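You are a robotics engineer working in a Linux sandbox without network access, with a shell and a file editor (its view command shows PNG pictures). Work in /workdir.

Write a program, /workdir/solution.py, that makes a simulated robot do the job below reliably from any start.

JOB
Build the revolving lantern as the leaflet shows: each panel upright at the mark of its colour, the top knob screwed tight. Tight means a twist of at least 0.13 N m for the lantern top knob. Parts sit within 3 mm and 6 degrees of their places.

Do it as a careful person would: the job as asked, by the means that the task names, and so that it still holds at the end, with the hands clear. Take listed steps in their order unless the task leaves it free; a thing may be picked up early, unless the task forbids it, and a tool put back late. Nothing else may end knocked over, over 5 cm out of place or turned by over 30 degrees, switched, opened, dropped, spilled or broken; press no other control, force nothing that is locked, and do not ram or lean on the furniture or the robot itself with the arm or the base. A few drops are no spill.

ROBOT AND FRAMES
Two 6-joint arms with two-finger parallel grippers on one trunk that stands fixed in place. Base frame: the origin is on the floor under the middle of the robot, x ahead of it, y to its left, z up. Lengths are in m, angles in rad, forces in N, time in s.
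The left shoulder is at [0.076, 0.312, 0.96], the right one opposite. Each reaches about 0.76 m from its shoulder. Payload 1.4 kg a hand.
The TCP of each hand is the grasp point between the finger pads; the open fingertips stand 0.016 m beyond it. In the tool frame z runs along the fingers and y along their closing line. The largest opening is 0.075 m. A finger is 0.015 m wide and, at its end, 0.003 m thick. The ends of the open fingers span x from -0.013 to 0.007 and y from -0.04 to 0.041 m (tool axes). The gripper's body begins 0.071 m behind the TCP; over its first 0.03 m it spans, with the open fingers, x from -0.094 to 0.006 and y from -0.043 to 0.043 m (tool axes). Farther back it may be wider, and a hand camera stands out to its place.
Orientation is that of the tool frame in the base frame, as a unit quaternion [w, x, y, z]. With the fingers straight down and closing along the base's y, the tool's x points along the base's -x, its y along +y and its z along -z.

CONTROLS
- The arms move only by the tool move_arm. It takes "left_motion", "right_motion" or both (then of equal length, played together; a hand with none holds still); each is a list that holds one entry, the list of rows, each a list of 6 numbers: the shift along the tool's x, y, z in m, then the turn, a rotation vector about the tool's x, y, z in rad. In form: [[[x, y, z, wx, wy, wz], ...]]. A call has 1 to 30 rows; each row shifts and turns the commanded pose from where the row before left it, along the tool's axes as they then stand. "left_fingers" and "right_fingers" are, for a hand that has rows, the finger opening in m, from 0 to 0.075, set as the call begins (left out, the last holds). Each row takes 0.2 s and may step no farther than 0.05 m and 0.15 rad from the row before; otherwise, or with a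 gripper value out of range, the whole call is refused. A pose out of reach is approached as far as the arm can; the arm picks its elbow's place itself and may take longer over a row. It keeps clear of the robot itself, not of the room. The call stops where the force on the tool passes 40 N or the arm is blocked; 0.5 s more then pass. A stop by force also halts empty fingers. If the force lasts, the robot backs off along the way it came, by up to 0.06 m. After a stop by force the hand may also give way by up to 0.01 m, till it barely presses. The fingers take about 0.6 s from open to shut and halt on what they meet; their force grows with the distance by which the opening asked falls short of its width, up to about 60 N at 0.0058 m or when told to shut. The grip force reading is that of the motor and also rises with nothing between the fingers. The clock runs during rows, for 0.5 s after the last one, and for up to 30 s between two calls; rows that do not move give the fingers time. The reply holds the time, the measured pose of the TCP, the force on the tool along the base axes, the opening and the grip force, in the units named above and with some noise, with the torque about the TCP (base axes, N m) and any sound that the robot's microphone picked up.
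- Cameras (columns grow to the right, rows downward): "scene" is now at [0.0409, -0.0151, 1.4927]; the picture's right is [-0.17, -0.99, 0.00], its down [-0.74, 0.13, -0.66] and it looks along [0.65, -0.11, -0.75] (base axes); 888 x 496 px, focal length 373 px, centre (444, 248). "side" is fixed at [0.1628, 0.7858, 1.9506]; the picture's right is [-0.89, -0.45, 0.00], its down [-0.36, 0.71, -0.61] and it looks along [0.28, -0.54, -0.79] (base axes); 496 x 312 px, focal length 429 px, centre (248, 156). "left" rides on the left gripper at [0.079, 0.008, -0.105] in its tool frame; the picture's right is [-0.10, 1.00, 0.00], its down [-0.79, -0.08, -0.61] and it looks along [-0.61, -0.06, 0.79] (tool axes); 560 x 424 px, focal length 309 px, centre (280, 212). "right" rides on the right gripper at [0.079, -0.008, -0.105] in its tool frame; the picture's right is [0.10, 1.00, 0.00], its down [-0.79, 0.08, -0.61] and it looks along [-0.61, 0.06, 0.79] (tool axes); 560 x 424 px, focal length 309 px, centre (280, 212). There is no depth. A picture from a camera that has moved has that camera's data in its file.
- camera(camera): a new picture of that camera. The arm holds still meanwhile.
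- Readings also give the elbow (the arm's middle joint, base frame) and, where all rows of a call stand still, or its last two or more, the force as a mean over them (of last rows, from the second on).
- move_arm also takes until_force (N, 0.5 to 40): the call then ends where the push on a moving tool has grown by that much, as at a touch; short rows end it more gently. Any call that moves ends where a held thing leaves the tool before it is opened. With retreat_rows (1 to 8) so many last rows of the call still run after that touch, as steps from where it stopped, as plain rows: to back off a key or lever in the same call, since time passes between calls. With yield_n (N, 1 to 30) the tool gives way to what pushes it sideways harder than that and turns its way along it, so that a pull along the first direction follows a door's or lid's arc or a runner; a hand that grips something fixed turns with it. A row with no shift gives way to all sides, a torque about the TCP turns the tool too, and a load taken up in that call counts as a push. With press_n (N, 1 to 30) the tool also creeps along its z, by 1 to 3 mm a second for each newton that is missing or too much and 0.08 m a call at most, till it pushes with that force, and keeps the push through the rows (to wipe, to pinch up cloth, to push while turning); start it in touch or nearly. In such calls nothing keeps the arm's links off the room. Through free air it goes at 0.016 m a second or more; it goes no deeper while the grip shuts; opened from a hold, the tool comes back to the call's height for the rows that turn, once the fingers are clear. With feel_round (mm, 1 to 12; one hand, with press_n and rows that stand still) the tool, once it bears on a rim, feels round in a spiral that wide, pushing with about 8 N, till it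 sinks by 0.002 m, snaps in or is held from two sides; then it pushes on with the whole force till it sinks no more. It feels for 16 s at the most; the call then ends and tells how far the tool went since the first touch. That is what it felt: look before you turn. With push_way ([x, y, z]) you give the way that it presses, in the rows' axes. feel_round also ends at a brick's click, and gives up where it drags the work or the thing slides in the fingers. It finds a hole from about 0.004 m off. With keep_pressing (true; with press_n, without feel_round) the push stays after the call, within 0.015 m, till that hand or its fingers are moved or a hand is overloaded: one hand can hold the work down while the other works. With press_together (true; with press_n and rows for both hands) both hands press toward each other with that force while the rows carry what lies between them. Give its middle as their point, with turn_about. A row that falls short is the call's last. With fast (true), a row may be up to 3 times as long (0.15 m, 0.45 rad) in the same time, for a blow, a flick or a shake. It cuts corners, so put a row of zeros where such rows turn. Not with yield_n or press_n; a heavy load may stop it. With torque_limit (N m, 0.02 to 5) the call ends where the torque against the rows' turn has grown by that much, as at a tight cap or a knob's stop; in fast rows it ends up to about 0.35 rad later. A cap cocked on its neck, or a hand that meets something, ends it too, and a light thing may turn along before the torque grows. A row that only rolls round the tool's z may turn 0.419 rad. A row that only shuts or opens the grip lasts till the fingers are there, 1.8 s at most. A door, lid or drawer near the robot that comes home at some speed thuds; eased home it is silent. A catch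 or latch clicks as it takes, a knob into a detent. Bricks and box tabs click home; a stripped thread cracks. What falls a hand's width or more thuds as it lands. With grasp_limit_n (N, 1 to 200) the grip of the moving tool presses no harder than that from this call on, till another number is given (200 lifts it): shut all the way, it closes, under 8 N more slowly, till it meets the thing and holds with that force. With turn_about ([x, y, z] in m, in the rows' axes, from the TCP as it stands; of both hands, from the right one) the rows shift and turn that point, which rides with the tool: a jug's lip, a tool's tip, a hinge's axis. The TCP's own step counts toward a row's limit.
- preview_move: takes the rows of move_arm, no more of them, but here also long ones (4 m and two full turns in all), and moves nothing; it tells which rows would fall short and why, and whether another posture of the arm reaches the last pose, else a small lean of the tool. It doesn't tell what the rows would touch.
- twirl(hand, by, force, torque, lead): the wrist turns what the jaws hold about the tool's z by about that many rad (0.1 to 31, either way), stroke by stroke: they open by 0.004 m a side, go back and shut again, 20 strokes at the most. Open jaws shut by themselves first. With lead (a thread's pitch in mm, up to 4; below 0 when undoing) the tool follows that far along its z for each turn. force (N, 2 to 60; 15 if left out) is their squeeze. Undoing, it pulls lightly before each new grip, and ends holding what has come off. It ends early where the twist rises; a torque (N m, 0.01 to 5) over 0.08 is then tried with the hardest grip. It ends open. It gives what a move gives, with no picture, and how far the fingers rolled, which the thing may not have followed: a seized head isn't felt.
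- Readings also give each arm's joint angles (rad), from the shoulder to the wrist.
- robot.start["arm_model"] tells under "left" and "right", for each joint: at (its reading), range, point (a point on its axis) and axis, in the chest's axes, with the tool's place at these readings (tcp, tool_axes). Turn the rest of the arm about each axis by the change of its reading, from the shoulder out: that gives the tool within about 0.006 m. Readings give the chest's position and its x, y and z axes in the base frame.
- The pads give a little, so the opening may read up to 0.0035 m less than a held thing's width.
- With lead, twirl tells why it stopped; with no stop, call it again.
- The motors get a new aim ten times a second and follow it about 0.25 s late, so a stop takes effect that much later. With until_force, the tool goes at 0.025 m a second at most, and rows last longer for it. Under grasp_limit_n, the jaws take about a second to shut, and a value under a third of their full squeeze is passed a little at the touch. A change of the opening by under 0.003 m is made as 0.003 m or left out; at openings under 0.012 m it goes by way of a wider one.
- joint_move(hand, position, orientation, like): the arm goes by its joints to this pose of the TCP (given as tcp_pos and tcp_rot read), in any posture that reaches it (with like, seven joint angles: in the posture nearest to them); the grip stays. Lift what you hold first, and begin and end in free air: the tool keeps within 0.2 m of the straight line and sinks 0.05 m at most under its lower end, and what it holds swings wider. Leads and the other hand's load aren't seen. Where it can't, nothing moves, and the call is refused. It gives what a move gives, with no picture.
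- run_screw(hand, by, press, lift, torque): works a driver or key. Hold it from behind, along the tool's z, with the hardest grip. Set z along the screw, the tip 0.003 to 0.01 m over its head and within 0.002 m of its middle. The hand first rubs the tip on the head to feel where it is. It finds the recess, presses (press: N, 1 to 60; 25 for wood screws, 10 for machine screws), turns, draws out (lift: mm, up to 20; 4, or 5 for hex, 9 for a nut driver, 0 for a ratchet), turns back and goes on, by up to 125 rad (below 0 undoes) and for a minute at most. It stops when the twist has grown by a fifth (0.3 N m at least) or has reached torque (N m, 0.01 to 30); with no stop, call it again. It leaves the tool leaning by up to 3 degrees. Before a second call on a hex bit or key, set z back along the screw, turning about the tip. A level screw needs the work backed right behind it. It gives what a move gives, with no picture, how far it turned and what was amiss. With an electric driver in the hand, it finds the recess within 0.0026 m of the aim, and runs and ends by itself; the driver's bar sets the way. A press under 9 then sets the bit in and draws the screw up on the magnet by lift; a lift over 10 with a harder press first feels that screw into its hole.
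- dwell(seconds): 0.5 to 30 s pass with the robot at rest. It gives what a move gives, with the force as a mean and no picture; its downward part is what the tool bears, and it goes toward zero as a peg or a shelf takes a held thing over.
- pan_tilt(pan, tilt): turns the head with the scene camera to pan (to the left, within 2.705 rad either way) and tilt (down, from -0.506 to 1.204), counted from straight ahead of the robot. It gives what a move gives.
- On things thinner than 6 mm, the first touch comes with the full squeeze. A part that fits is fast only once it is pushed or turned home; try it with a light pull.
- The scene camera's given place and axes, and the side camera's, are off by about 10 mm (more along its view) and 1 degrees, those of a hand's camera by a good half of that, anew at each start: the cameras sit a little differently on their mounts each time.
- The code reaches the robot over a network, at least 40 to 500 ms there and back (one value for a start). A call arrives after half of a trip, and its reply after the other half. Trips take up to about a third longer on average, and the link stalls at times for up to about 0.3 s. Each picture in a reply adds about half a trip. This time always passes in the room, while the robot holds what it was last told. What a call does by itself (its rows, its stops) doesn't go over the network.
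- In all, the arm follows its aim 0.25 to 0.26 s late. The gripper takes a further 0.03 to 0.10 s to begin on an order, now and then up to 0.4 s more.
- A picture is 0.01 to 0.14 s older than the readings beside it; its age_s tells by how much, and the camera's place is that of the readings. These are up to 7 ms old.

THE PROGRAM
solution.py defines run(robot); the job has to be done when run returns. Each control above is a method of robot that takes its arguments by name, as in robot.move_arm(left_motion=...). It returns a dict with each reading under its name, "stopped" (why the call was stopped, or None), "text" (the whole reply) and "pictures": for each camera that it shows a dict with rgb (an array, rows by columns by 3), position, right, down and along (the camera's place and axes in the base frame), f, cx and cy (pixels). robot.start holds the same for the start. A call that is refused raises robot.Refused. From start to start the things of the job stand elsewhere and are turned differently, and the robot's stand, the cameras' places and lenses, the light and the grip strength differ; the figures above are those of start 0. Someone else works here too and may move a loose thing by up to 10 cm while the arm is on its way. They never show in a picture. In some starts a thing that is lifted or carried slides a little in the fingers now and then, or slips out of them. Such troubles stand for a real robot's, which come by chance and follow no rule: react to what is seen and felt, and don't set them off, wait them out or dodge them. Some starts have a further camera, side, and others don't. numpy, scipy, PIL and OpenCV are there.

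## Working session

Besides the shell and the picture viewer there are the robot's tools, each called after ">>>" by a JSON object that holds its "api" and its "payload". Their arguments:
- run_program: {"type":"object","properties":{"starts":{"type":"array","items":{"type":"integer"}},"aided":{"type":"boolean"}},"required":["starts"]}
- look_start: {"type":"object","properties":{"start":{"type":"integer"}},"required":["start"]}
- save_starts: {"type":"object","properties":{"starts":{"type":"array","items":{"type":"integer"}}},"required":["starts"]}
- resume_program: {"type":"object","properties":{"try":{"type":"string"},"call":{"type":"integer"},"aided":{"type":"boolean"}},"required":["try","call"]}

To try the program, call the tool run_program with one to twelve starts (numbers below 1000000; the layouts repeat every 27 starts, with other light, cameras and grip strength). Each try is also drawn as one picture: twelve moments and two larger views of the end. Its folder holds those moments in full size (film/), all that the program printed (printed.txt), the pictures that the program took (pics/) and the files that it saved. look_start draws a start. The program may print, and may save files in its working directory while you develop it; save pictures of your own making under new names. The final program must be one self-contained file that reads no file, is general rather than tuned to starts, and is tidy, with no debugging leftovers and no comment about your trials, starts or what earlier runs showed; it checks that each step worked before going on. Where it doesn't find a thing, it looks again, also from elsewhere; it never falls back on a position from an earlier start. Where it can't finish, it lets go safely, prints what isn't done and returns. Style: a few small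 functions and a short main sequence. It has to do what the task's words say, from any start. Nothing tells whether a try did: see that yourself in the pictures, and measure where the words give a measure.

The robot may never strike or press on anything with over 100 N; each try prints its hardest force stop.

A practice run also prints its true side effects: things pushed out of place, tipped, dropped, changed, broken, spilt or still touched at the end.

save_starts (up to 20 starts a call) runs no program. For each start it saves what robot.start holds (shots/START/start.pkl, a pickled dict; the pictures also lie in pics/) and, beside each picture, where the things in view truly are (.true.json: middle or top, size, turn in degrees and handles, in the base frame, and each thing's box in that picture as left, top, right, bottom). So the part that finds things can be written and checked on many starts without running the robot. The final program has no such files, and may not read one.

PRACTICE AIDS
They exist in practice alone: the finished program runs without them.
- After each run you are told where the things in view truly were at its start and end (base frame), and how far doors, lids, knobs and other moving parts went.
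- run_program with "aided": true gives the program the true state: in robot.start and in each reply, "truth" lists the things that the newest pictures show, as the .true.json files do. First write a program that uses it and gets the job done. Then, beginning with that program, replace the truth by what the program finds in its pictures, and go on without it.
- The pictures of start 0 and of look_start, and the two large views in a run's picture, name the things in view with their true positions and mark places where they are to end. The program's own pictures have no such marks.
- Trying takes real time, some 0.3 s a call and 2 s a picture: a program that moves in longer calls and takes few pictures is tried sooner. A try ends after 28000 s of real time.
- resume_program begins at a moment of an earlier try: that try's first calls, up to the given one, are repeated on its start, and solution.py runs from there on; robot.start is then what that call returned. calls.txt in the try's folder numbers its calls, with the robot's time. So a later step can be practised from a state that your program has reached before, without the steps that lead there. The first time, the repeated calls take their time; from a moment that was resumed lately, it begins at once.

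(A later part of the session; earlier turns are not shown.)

View /tmp/b.jpg

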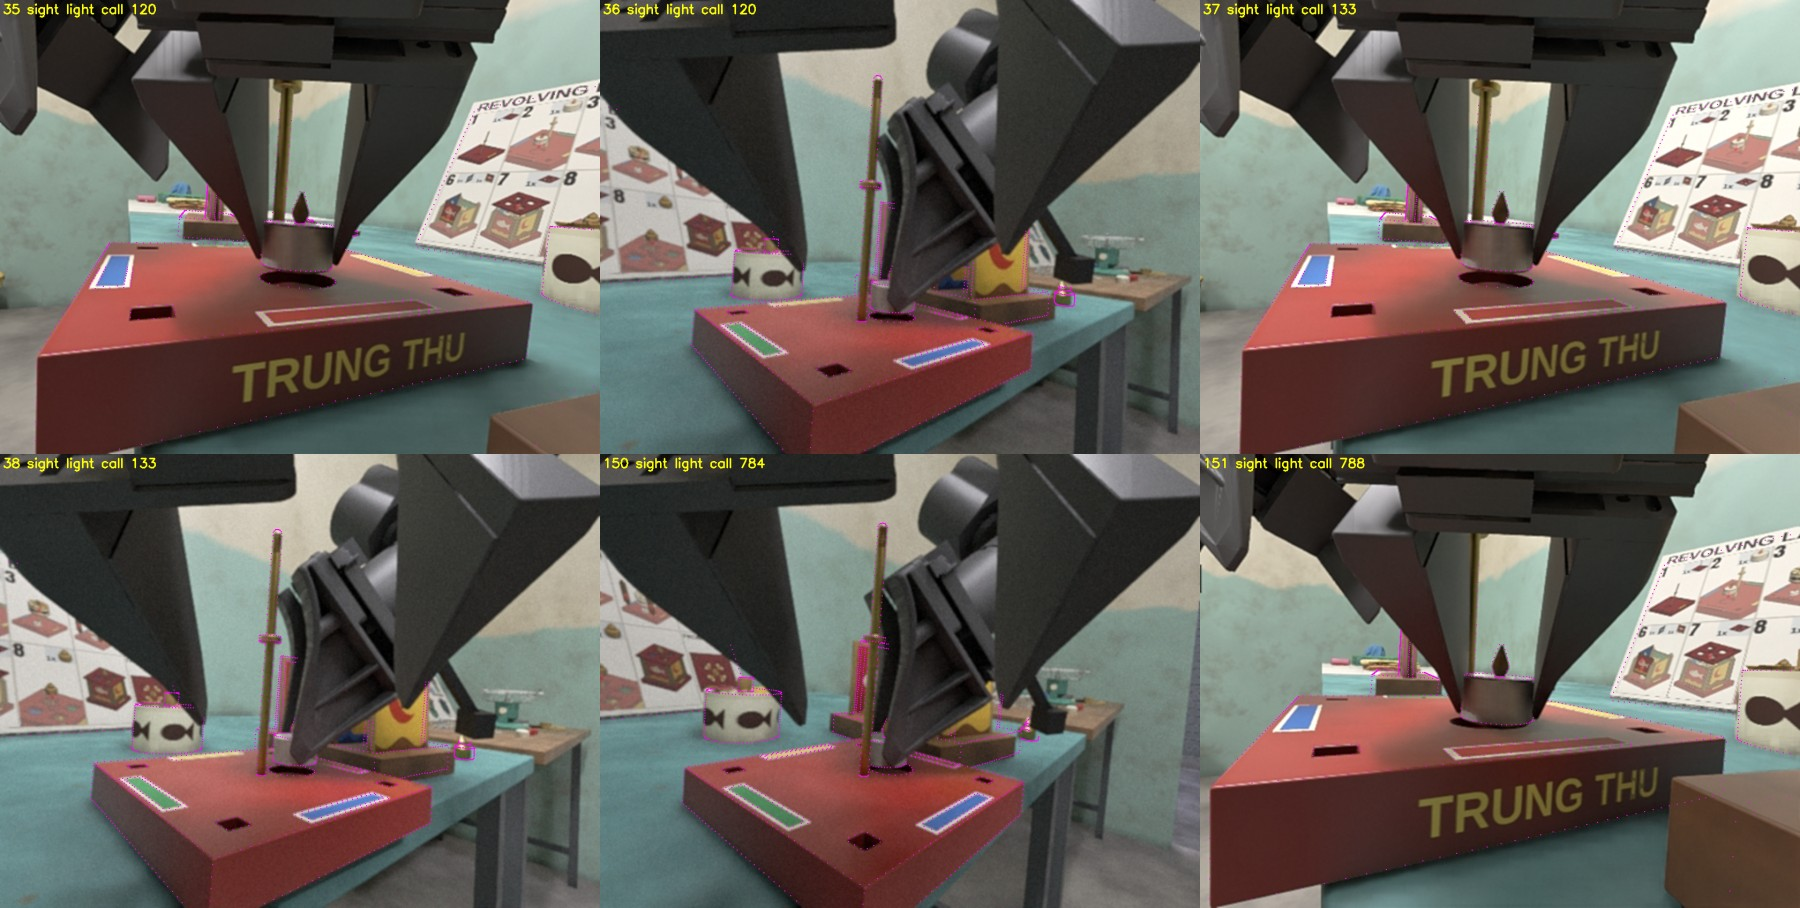

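View /tmp/a.jpg

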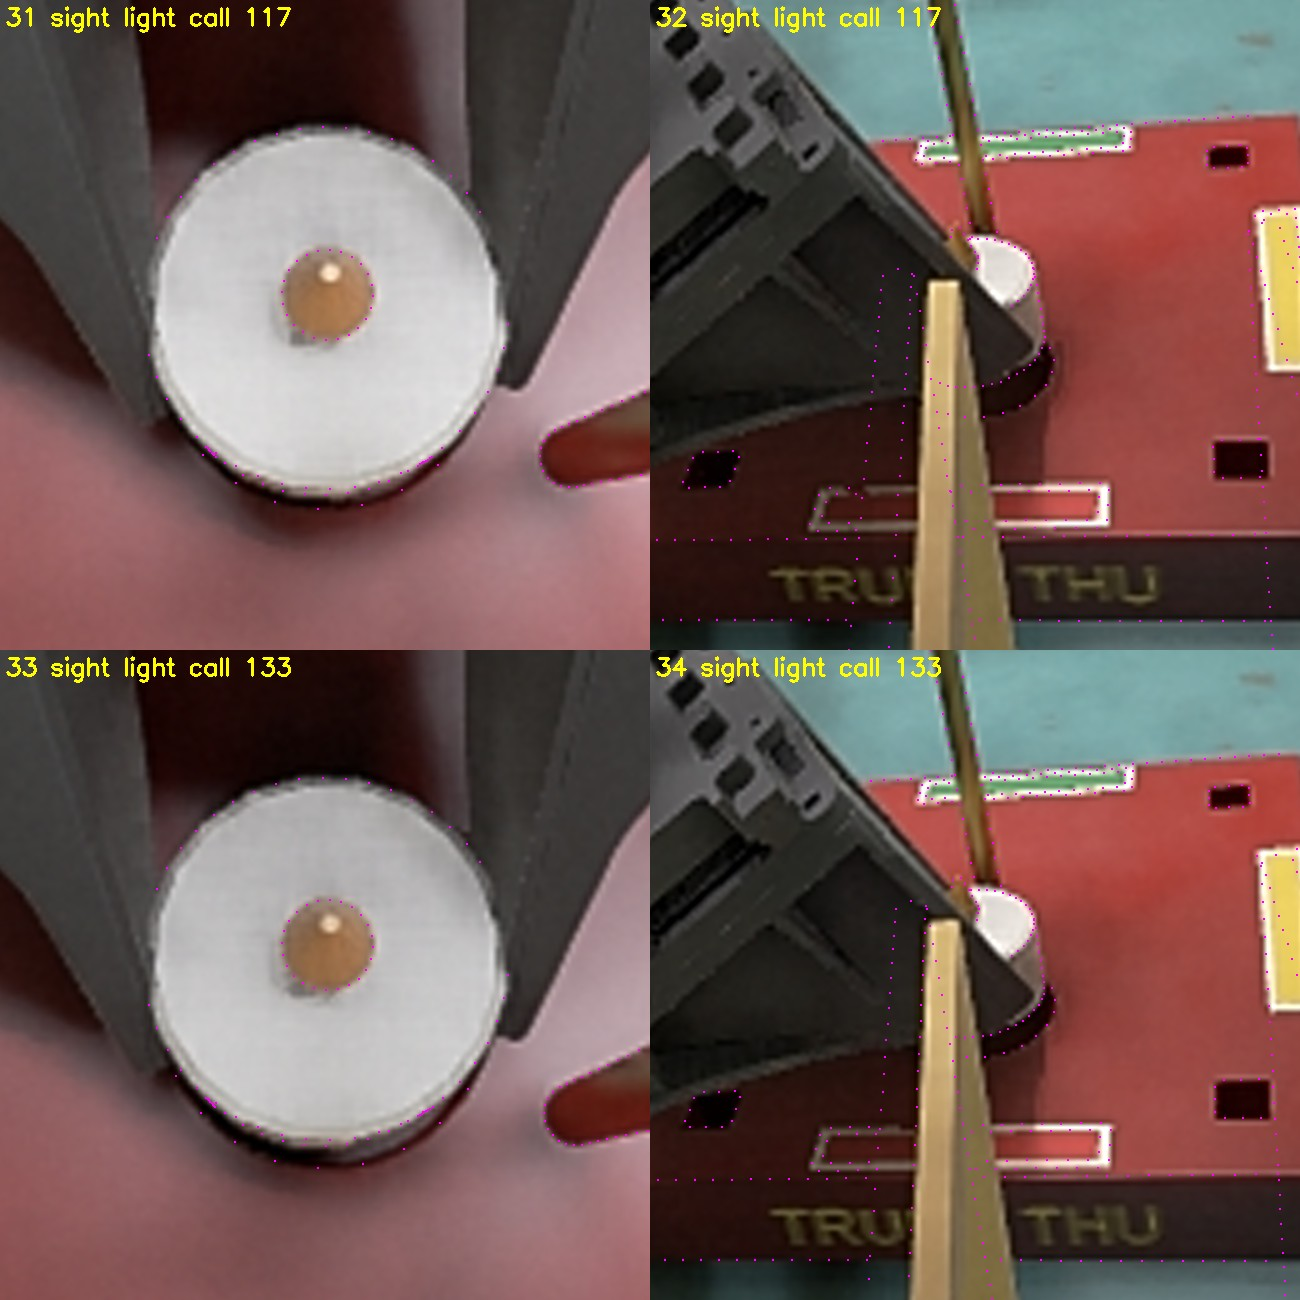

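```bash
cd /workdir; wc -l src/*.py; cat src/p1_geometry.py src/p2_shapes.py src/p3_parts.py
```

```text
  117 src/p1_geometry.py
  140 src/p2_shapes.py
   71 src/p3_parts.py
  292 src/p4_vision.py
  230 src/p5_arm.py
  367 src/p6_cell.py
  352 src/p7_handling.py
  246 src/p8_job.py
  137 src/p9_main.py
 1952 total
import itertools
from collections import namedtuple

import cv2
import numpy as np
from scipy.optimize import least_squares
from scipy.sparse.csgraph import dijkstra
from scipy.spatial import ConvexHull, cKDTree
from scipy.spatial.transform import Rotation

MM = 0.001
DEG = np.pi / 180
UP = np.array([0.0, 0.0, 1.0])
TABLE = 0.74
SIDE = {"left": 1, "right": -1}


class Trouble(Exception):
    """A step did not work out."""


class Stopped(Trouble):
    """An arm did not get to the end of its move."""


class Lost(Trouble):
    """A part is not where it should be, and has to be looked for."""

    def __init__(self, part, what):
        super().__init__(f"the {part.name} {what}")
        self.part = part


# ---------------------------------------------------------------- frames

def turn(vector):
    return Rotation.from_rotvec(np.reshape(vector, (-1, 3))).as_matrix().reshape(np.shape(vector) + (3,))


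def rx(a):
    return turn(np.multiply.outer(a, [1, 0, 0]))


def ry(a):
    return turn(np.multiply.outer(a, [0, 1, 0]))


def rz(a):
    return turn(np.multiply.outer(a, UP))


def frame(R=np.eye(3), p=(0, 0, 0)):
    """A 4 x 4 pose, or a stack of them."""
    T = np.zeros(np.broadcast_shapes(np.shape(R)[:-2], np.shape(p)[:-1]) + (4, 4))
    T[..., :3, :3], T[..., :3, 3], T[..., 3, 3] = R, p, 1
    return T


def inverse(T):
    return np.linalg.inv(T)


def apply(T, points):
    points = np.asarray(points)
    return points @ T[..., :3, :3].swapaxes(-1, -2) + (T[..., None, :3, 3] if points.ndim > 1 else T[..., :3, 3])


def shifted(T, by):
    return frame(T[..., :3, :3], T[..., :3, 3] + by)


def nudge(d):
    """The frame that a shift and a rotation vector lead to."""
    return frame(turn(d[..., 3:]), d[..., :3])


def gap(A, B):
    """The shift and the rotation vector from frame A to frame B, in A's axes."""
    D = inverse(A) @ B
    shift = D[..., :3, 3]
    return np.concatenate([shift, Rotation.from_matrix(D[..., :3, :3].reshape(-1, 3, 3)).as_rotvec().reshape(shift.shape)], -1)


def norm(v):
    return np.linalg.norm(v, axis=-1)


def unit(v):
    return v / (norm(v)[..., None] + 1e-12)


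def heading(v):
    return np.arctan2(v[..., 1], v[..., 0])


def wrap(a, period=2 * np.pi):
    return (a + period / 2) % period - period / 2


def lean(T):
    """How far the frame's z axis is from upright."""
    return np.arccos(np.clip(T[..., 2, 2], -1, 1))


def upright(T):
    """The frame turned the shortest way so that its z axis points up."""
    return frame(turn(unit(np.cross(T[:3, 2], UP)) * lean(T)) @ T[:3, :3], T[:3, 3])


def first(item):
    return item[0]


def degrees(*span):
    return np.arange(*span) * DEG


# ---------------------------------------------------------------- shapes

MATERIALS = ["table", "red", "wood", "block", "brass", "white", "yellow", "green", "blue", "grey", "other"]
M = {name: i for i, name in enumerate(MATERIALS)}


def box(material, *levels, at=(0, 0)):
    """A convex stack of rectangles: levels are (z, half width, half depth) in mm."""
    return material, np.array([(at[0] + i * a, at[1] + j * b, z)
                               for z, a, b in levels for i in (-1, 1) for j in (-1, 1)]) * MM


def lathe(material, *levels, at=(0, 0), sides=24):
    """A convex stack of circles: levels are (z, radius) in mm."""
    angles = np.arange(sides) * 2 * np.pi / sides
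    return material, np.array([(at[0] + 1.005 * r * np.cos(a), at[1] + 1.005 * r * np.sin(a), z)
                               for z, r in levels for a in angles]) * MM


def patch(material, z, a, b, at=(0, 0)):
    """A flat mark or the mouth of a hole."""
    return box(material, (z, a, b), (z + 0.04, a, b), at=at)


def disc(z, r, at=(0, 0)):
    """The mouth of a round hole."""
    return lathe("other", (z, r), (z + 0.04, r), at=at)


def quarter(solid, k):
    return solid[0], solid[1] @ rz(k * np.pi / 2).T


def edge_points(hull, spacing):
    """Along each edge: points, the edge's way, its faces' normals, a flat mark's normal, the spacing, the sharpness."""
    flat = hull.max_bound - hull.min_bound < 0.5 * MM
    for i, neighbours in enumerate(hull.neighbors):
        for corner, j in enumerate(neighbours):
            m, n = hull.equations[i, :3], hull.equations[j, :3]
            a, b = hull.points[np.delete(hull.simplices[i], corner)]
            length = norm(b - a)
            if i < j and m @ n < 0.9999 and length > 0.3 * MM:
                count = max(1, round(length / spacing))
                for t in (np.arange(count) + 0.5) / count:
                    yield np.r_[a + t * (b - a), (b - a) / length, m, n, flat, length / count, m @ n < 0.7]


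def skin_points(hulls, spacing):
    """Points all over the hulls' faces, their corners first."""
    points = [hull.points[hull.vertices] for hull in hulls]
    for a, b, c in np.vstack([hull.points[hull.simplices] for hull in hulls]):
        steps = np.linspace(0, 1, int(2 * max(norm(b - a), norm(c - a), norm(c - b)) / spacing) + 2)
        points.append(np.array([a + u * (b - a) + v * (c - a) for u in steps for v in steps if u + v < 1.001]))
    points = np.vstack(points)
    return points[np.unique(np.round(points / spacing), axis=0, return_index=True)[1]]


class Shape:
    """Convex solids, with points on their edges for fitting and on their faces for keeping clear."""

    def __init__(self, solids, spacing=2.5 * MM, skin=5 * MM):
        hulls = [ConvexHull(points) for _, points in solids]
        faces = [np.unique(h.equations.round(7), axis=0) for h in hulls]
        most = max(map(len, faces))
        self.solids = solids
        self.planes = np.array([np.vstack([f] + [f[:1]] * (most - len(f))) for f in faces])
        self.material = np.array([M[name] for name, _ in solids])
        self.centres = np.array([(h.min_bound + h.max_bound) / 2 for h in hulls])
        self.radii = np.array([norm(h.points - c).max() for h, c in zip(hulls, self.centres)])
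        self.corners = np.vstack([points for _, points in solids])
        self.middle = (self.corners.min(0) + self.corners.max(0)) / 2
        self.skin = skin_points(hulls, skin)
        rows = np.array([row for hull in hulls for row in edge_points(hull, spacing)])
        self.points, self.tangents, self.sides = rows[:, :3], rows[:, 3:6], rows[:, 6:12].reshape(-1, 2, 3)
        self.flat, self.length = rows[:, 12:15], rows[:, 15]
        self.sharp = (rows[:, 16] > 0) & ~self.flat.any(1)

    def cast(self, origin, rays):
        """How far each unit ray goes till it meets the shape, and the material there."""
        to = self.centres - origin
        along = rays @ to.T
        i, k = np.nonzero((to ** 2).sum(1) - along ** 2 < self.radii ** 2)
        depth = np.full(along.shape, np.inf)
        rate = np.einsum("npk,nk->np", self.planes[k, :, :3], rays[i]) + 1e-12
        t = -(self.planes @ np.r_[origin, 1])[k] / rate
        enter, leave = np.where(rate < 0, t, -np.inf).max(1), np.where(rate > 0, t, np.inf).min(1)
        depth[i, k] = np.where((enter < leave) & (enter > 0), enter, np.inf)
        return depth.min(1), self.material[depth.argmin(1)]


class Body:
    """A shape at a place. It moves with its parent, if it has one."""

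    def __init__(self, name, shape, local=np.eye(4), parent=None):
        self.name, self.shape, self.local, self.parent, self.children = name, shape, local, None, []
        self.attach(parent)
        self.local = local

    @property
    def pose(self):
        return self.parent.pose @ self.local if self.parent else self.local

    @pose.setter
    def pose(self, T):
        self.local = inverse(self.parent.pose) @ T if self.parent else T

    @property
    def middle(self):
        return apply(self.pose, self.shape.middle)

    def attach(self, parent):
        T = self.pose
        if self.parent:
            self.parent.children.remove(self)
        if parent:
            parent.children.append(self)
        self.parent, self.pose = parent, T

    def family(self):
        return [self] + [body for child in self.children for body in child.family()]

    def cast(self, origin, rays):
        T = self.pose
        return self.shape.cast((origin - T[:3, 3]) @ T[:3, :3], rays @ T[:3, :3])


def cast(bodies, origin, rays):
    """Per ray: the distance to the nearest body, its material and its number (-1 for none)."""
    depth, material, owner = np.full(len(rays), np.inf), np.full(len(rays), M["other"]), np.full(len(rays), -1)
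    for number, body in enumerate(bodies):
        d, m = body.cast(origin, rays)
        nearer = d < depth
        depth[nearer], material[nearer], owner[nearer] = d[nearer], m[nearer], number
    return depth, material, owner


def skin(bodies):
    return np.vstack([apply(body.pose, body.shape.skin) for body in bodies] + [np.zeros((0, 3))])


# ---------------------------------------------------------------- the kit and the arm (mm; z = 0 at a part's foot)

MARKS = {"yellow": 0, "green": 1, "blue": 2, "red": 3}


def base_shape():
    solids = [box("red", (0, 76, 76), (22, 76, 76)), disc(22, 16, (0, -26)),
              lathe("brass", (22, 2.9), (178, 2.9), (179.5, 1.8)), lathe("brass", (106.6, 6.9), (109.8, 6.9))]
    for colour, k in MARKS.items():
        flats = (patch("other", 22, 5.3, 5.3, (56, 56)), patch("white", 22, 5.9, 30.1, (68, 0)),
                 patch(colour, 22.1, 3.9, 28.1, (68, 0)))
        solids += [quarter(flat, k) for flat in flats]
    return Shape(solids, 4 * MM, 4 * MM)


def roof_shape():
    holes = (patch("other", 9, 5.6, 5.6, (56, 56)), patch("other", 9, 16, 16, (28, 28)))
    return Shape([box("red", (0, 73, 73), (9, 73, 73)), lathe("red", (9, 11.9), (24, 11.9)), disc(24, 3.6)]
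                 + [quarter(hole, k) for hole in holes for k in range(4)], 4 * MM)


def post_shape():
    rail = "wood", np.vstack([box("wood", (19, 3.1, 3.1), (129, 3.1, 3.1), at=(5.9, 5.9))[1],
                              box("wood", (15, 2.9, 2.9), (133, 2.9, 2.9), at=(6.1, 6.1))[1]])
    core = box("wood", (0, 3.3, 3.3), (2.5, 4.95, 4.95), (145.5, 4.95, 4.95), (148, 3.3, 3.3))
    return Shape([core] + [quarter(rail, k) for k in range(4)], skin=4 * MM)


def panel_shape(colour):
    faces = [box(colour, (6.3, 44.2, 0.02), (112.7, 44.2, 0.02), at=(0, side * 2.07)) for side in (-1, 1)]
    return Shape([box("wood", (0, 50.5, 2.05), (119, 50.5, 2.05))] + faces, 3 * MM)


def finger_shape(side):
    a, b, c = (6.08, 2.36, 16), (5.35, -0.1, 16), (-4.87, -0.1, 16.2)
    d, e, f = (7.0, 6.77, -12.32), (-14.6, -0.2, 5.4), (7.0, 0.3, -12.32)
    root = [(7.95, 20.69, -48), (-60.48, 2.38, -48), (7.95, 3, -48)]
    return Shape([("grey", np.array(points) * [1, side, 1] * MM) for points in ([a, b, c, d, e, f], [d, e, f] + root)],
                 1 * MM, 4 * MM)


def palm_shape(side):
    camera = box("grey", (-11, 11, 12), (11, 11, 12))[1] @ ry(38 * DEG)
    return Shape([box("grey", (-101, 50, 44), (-70, 50, 44), at=(-44, 0)),
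                  box("grey", (-70, 48, 30), (-56, 48, 30), at=(-42, 0)),
                  lathe("grey", (-200, 36), (-101, 32), at=(-44, 0), sides=8),
                  box("grey", (-121, 42, 5), (-109, 42, 5), at=(28, 6 * side)),
                  ("grey", camera + np.array([91, 9 * side, -121]) * MM)], 20 * MM, 8 * MM)


def link_shape(material, length, half_width):
    return Shape([box(material, (-40, half_width, half_width), (length + 40, half_width, half_width))], 0.1, 18 * MM)


SHAPES = {
    "base": base_shape(), "roof": roof_shape(), "post": post_shape(),
    "light": Shape([lathe("white", (0, 15), (17, 15)), lathe("brass", (17, 2), (22, 3.6), (31, 0.6))], 2 * MM, 4 * MM),
    "drum": Shape([lathe("white", (0, 40), (52, 40)), lathe("wood", (52, 7.9), (68, 7.9))], 3 * MM),
    "knob": Shape([lathe("brass", (0, 11), (2, 12.6), (15.7, 12.6), (20.5, 6.6)),
                   lathe("brass", (20.5, 6.6), (24.7, 7.7), (33, 0.8))], 1.5 * MM, 3 * MM),
    "stand": Shape([box("block", (0, 100, 40), (24, 100, 40))], 5 * MM, 6 * MM),
    "rack": Shape([box("block", (0, 65, 100), (26, 65, 100))], 5 * MM, 6 * MM),
    "leaflet": Shape([("white", np.vstack([box("white", (0, 1.5, 210))[1], box("white", (260, 1.5, 210), at=(158, 0))[1]]))],
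                     10 * MM, 10 * MM),
    **{colour: panel_shape(colour) for colour in [*MARKS, "other"]},
}
FINGERS = {side: finger_shape(side) for side in (1, -1)}
KNUCKLE = Shape([box("grey", (-70, 48, 12), (-48, 48, 12), at=(-41, 0))], 20 * MM, 8 * MM)
LINKS = [link_shape("white", 264, 40), link_shape("white", 252, 36), link_shape("grey", 70, 48)]
```

```bash
cd /workdir; cat src/p5_arm.py
```

```text
# ---------------------------------------------------------------- an arm

# Joints: swing, shoulder, elbow, wrist pitch, wrist swing, roll.
LOWEST = np.array([-2.2, -1.2, 0.42, -1.535, -1.535, -2.059])
HIGHEST = np.array([2.2, 2.05, 2.7, 1.535, 1.535, 2.059])
MOST_TRIM = np.repeat([0.015, 0.03], 3)
FOREARM, CRANK = np.hypot(0.245, 0.06), np.arctan2(0.06, 0.245)


def chain(root, q):
    """The frames of the upper arm, the forearm, the wrist and the tool at these joint angles."""
    swing, shoulder, elbow, pitch, side, roll = np.moveaxis(q, -1, 0)
    upper = frame(rz(swing), root) @ frame(ry(shoulder), (0.02, 0, 0))
    fore = upper @ frame(ry(elbow - CRANK), (0, 0, 0.264))
    wrist = fore @ frame(ry(pitch + CRANK), (0, 0, FOREARM))
    return upper, fore, wrist, wrist @ frame(rx(-side) @ rz(roll), (0, 0, 0.074)) @ frame(p=(0.044, 0, 0.1663))


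def joints(root, T):
    """The joint angles for these poses of the tool. Out of reach, the elbow is straight."""
    centre = apply(T, np.array([-0.044, 0, -0.1663])) - root
    swing = heading(centre)
    R = rz(-swing) @ T[..., :3, :3]
    pitch = np.arctan2(R[..., 0, 2], R[..., 2, 2]) % (2 * np.pi)
    out, high = norm(centre[..., :2]) - 0.02 - 0.074 * np.sin(pitch), centre[..., 2] - 0.074 * np.cos(pitch)
    bend = np.arccos(np.clip((out ** 2 + high ** 2 - 0.264 ** 2 - FOREARM ** 2) / (2 * 0.264 * FOREARM), -1, 1))
    shoulder = np.arctan2(out, high) - np.arctan2(FOREARM * np.sin(bend), 0.264 + FOREARM * np.cos(bend))
    return np.stack([swing, shoulder, bend + CRANK, pitch - shoulder - bend - CRANK,
                     np.arcsin(np.clip(R[..., 1, 2], -1, 1)), np.arctan2(R[..., 1, 0], R[..., 1, 1])], -1)


def rows_through(start, poses, step):
    """The rows that lead the commanded pose from start through the poses in straight lines."""
    rows = []
    for pose in poses:
        d = gap(start, pose)
        count = int(max(norm(d[:3]) / step, norm(d[3:]) / min(4 * step, 0.14))) + 1
        rows += [[*map(float, turn(-d[3:] * i / count) @ d[:3] / count), *map(float, d[3:] / count)]
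                 for i in range(count)]
        start = pose
    return rows


class Arm:
    """One arm. Its poses are true ones: the readings are put right by the joints' offsets and the root's true place."""

    def __init__(self, robot, name):
        self.robot, self.name = robot, name
        self.root = self.read_root = np.array([0.06, 0.3 * SIDE[name], 0.96])
        self.offsets, self.trim = np.zeros(6), np.zeros(6)
        self.parking = np.array([SIDE[name], -0.15, 1.75, 1.42, 0, 0])
        self.hand = Body("hand", palm_shape(SIDE[name]))
        self.fingers = [Body("finger", FINGERS[side], parent=self.hand) for side in (1, -1)]
        self.knuckles = [Body("knuckle", KNUCKLE, parent=self.hand) for _ in (1, -1)]
        self.links = [Body("link", shape) for shape in LINKS]
        self.held, self.held_width, self.random = None, 0, np.random.default_rng(0)
        self.note(robot.start)
        self.aim = self.reading
        self.mount = inverse(self.reading) @ camera_pose(robot.start["pictures"][name])

    @property
    def pose(self):
        return self.hand.pose

    def bodies(self):
        return self.hand.family() + self.links

    def note(self, reply):
        """Take in the readings of a reply."""
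        swing, shoulder, _, elbow, pitch, side, roll = reply[f"{self.name}_joint angles"]
        s = SIDE[self.name]
        T = chain(self.root, np.array([-s * swing, shoulder, elbow, pitch, s * (side - np.pi / 2), -s * roll]))[-1]
        self.width, self.twist = reply[f"{self.name}_gripper_width"], reply[f"{self.name}_ft_torque"][2]
        self.stand_at(frame(T[:3, :3], reply[f"{self.name}_tcp_pos"]))

    def stand_at(self, reading):
        self.reading, self.q = reading, joints(self.read_root, reading) + self.offsets
        for body, T in zip(self.links + [self.hand], chain(self.root, self.q)):
            body.pose = T
        self.spread_fingers(self.width)

    def reading_at(self, T):
        """What the arm reads when the tool is truly at these poses."""
        return chain(self.read_root, joints(self.root, T) - self.offsets)[-1]

    def spread_fingers(self, width):
        for finger, knuckle, side in zip(self.fingers, self.knuckles, (1, -1)):
            finger.local = frame(p=(0, side * width / 2, 0))
            knuckle.local = frame(p=(0, side * (width / 2 + 0.012), 0))

    def leeway(self, T):
        """How far the joints are from their limits at these poses; below zero is out of reach."""
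        q = joints(self.root, T) - self.offsets
        return np.minimum(q - LOWEST, HIGHEST - q).min(-1)

    def clearance(self, q, obstacles, limit, slack=0.0, loaded=True):
        """How near the arm, with its load or without, comes to the obstacles, the table and the trunk, per row of angles.

        The fingers count as so much farther off as slack tells.
        """
        frames, nearest = chain(self.root, q), np.full(len(q), limit)
        riders = self.hand.family() if loaded else [self.hand, *self.fingers, *self.knuckles]
        riders = [(body, frames[-1] @ inverse(self.pose) @ body.pose) for body in riders]
        for body, T in riders + list(zip(self.links[1:], frames[1:])):
            corners, shape, bonus = apply(T, body.shape.corners), body.shape, slack * (body in self.fingers)
            trunk = np.maximum(corners[..., 0] - 0.14, corners[..., 2] - 0.9)
            nearest = np.minimum(nearest, np.minimum(corners[..., 2] - TABLE, trunk).min(1) + bonus)
            reach = norm(shape.corners - shape.middle).max() + limit
            near = np.isfinite(obstacles.query(apply(T, shape.middle), distance_upper_bound=reach)[0]) & (nearest > 0)
            if near.any():
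                distance = obstacles.query(apply(T[near], shape.skin), distance_upper_bound=limit)[0].min(1)
                nearest[near] = np.minimum(nearest[near], distance + bonus)
        return nearest

    def skin_at(self, T):
        """Points on the arm and what it holds, if the tool were at this pose."""
        now = self.reading
        self.stand_at(self.reading_at(T))
        points = skin(self.bodies())
        self.stand_at(now)
        return points

    def between(self, a, b, step):
        """Joint angles from a to b, so close that no part of the hand goes much over step from one to the next."""
        ends = chain(self.root, np.array([a, b]))[-1]
        d = gap(*ends)
        return np.linspace(a, b, int(max(norm(d[:3]), 0.2 * norm(d[3:]), 0.15 * np.abs(b - a).max()) / step) + 2)

    def route(self, goal, obstacles, margin):
        """A short chain of joint angles from here to the goal pose that keeps clear of the obstacles, or None."""
        ends, random = np.array([self.q, joints(self.root, goal)]), self.random
        room = self.clearance(ends, obstacles, margin)
        spread = random.uniform(0.05, 0.5, (300, 1)) * [0.6, 1, 1, 1, 0.5, 0.7]
        nodes = ends[0] + random.uniform(-0.3, 1.3, (300, 1)).clip(0, 1) * (ends[1] - ends[0])
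        nodes += spread * (random.normal(size=(300, 6)) - [0, 0.8, 0, 0, 0, 0])
        nodes = nodes[(np.minimum(nodes - LOWEST, HIGHEST - nodes) > 0.07).all(1)]

        def free(a, b):
            q = self.between(a, b, 0.012)
            places = chain(self.root, np.vstack([ends, q]))[-1][:, :3, 3]
            allowed = (room - 0.2 * np.abs(room) + 0.15 * norm(places[2:, None] - places[:2])).min(1)
            return (self.clearance(q, obstacles, margin) >= np.minimum(allowed, margin * 0.99)).all()

        if free(*ends):
            return list(ends)
        nodes = np.vstack([ends, nodes[self.clearance(nodes, obstacles, margin) >= margin][:90]])
        cost, checked = norm((nodes[:, None] - nodes) * [4, 4, 3, 2, 2, 1]) + 0.3, set()
        for _ in range(400):
            length, before = dijkstra(cost, indices=1, return_predecessors=True)
            if not np.isfinite(length[0]):
                break
            path = [0]
            while path[-1] != 1:
                path.append(before[path[-1]])
            for i, j in zip(path, path[1:]):
                if (i, j) not in checked and not free(nodes[i], nodes[j]):
                    cost[i, j] = cost[j, i] = 0
                    break
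                checked.add((i, j))
            else:
                return list(nodes[path])
        return None

    def follow(self, poses, step=0.03, fingers=None, rest=0, **options):
        """Lead the tool through the poses. Raises Trouble if it is stopped or loses what it holds."""
        aims = self.reading_at(np.array(poses))
        aims = frame(turn(self.trim[3:]) @ aims[:, :3, :3], aims[:, :3, 3] + self.trim[:3])
        rows = rows_through(self.aim, aims, step) + [[0.0] * 6] * rest
        if fingers is not None:
            options[f"{self.name}_fingers"] = float(np.clip(fingers, 0, 0.075))
        for start in range(0, len(rows), 30):
            reply = self.robot.move_arm(**{f"{self.name}_motion": [rows[start:start + 30]]}, **options)
            self.note(reply)
            lost = self.held and self.width < self.held_width - 2 * MM
            if lost or reply["stopped"] or "short" in reply["text"]:
                print([line for line in reply["text"].split("\n") if "short" in line or "stop" in line])  # dev
                self.aim, self.trim = self.reading, np.zeros(6)
                if lost:
                    raise Lost(self.give(), "has slipped out of the fingers")
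                raise Stopped(f"the {self.name} arm stopped: {reply['stopped'] or 'out of reach'}")
        self.aim = aims[-1]

    def pass_through(self, route, **options):
        """Follow a chain of joint angles, at first as much higher as the arm sags."""
        q = np.vstack([self.between(a, b, 0.04)[1:] for a, b in zip(route, route[1:])])
        sag = np.linspace(np.clip(self.aim[2, 3] - self.reading[2, 3], 0, 0.025), 0, len(q) + 1)[1:]
        self.trim = np.zeros(6)
        self.follow(shifted(chain(self.root, q)[-1], np.outer(sag, UP)), 0.045, **options)

    def line(self, T, step=0.015, **options):
        """Go to the pose in a straight line."""
        self.follow([T], step, **options)

    def rise(self, by):
        """Go straight up or down by so much, making up for what the arm sags."""
        T = shifted(self.pose, by * UP)
        for _ in range(3):
            self.line(T, 0.008)
            miss = T[:3, 3] - self.pose[:3, 3]
            if miss[2] * np.sign(by) < 3 * MM:
                return
            self.trim[:3] += 0.8 * miss

    def settle(self, T, within=1 * MM, way=-UP, tries=4):
        """Ease up to the pose along this way, and again, making up for what the soft joints lag, till it is near."""
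        for n in range(tries):
            self.follow([shifted(T, -0.009 * way), T], 0.004)
            lever = self.held.pose[:3, 3] - self.pose[:3, 3] if self.held else np.zeros(3)
            miss = np.r_[T[:3, 3] - self.pose[:3, 3], self.pose[:3, :3] @ gap(self.pose, T)[3:]]
            tip = miss[:3] + np.cross(miss[3:], lever)
            near = norm(tip * [1, 1, 0.6]) < within
            self.trim = np.clip(self.trim + miss * (0.3 if near else 0.9 / (1 + 0.5 * n)), -MOST_TRIM, MOST_TRIM)
            if near:
                return

    def set_fingers(self, width, force=200):
        reply = self.robot.move_arm(**{f"{self.name}_motion": [[[0.0] * 6]],
                                       f"{self.name}_fingers": float(np.clip(width, 0, 0.075))}, grasp_limit_n=force)
        self.note(reply)

    def take(self, part):
        part.attach(self.hand)
        self.held, self.held_width = part, self.width

    def give(self, parent=None):
        """Note that what was held is held no more."""
        part, self.held = self.held, None
        if part:
            part.attach(parent)
        return part
```

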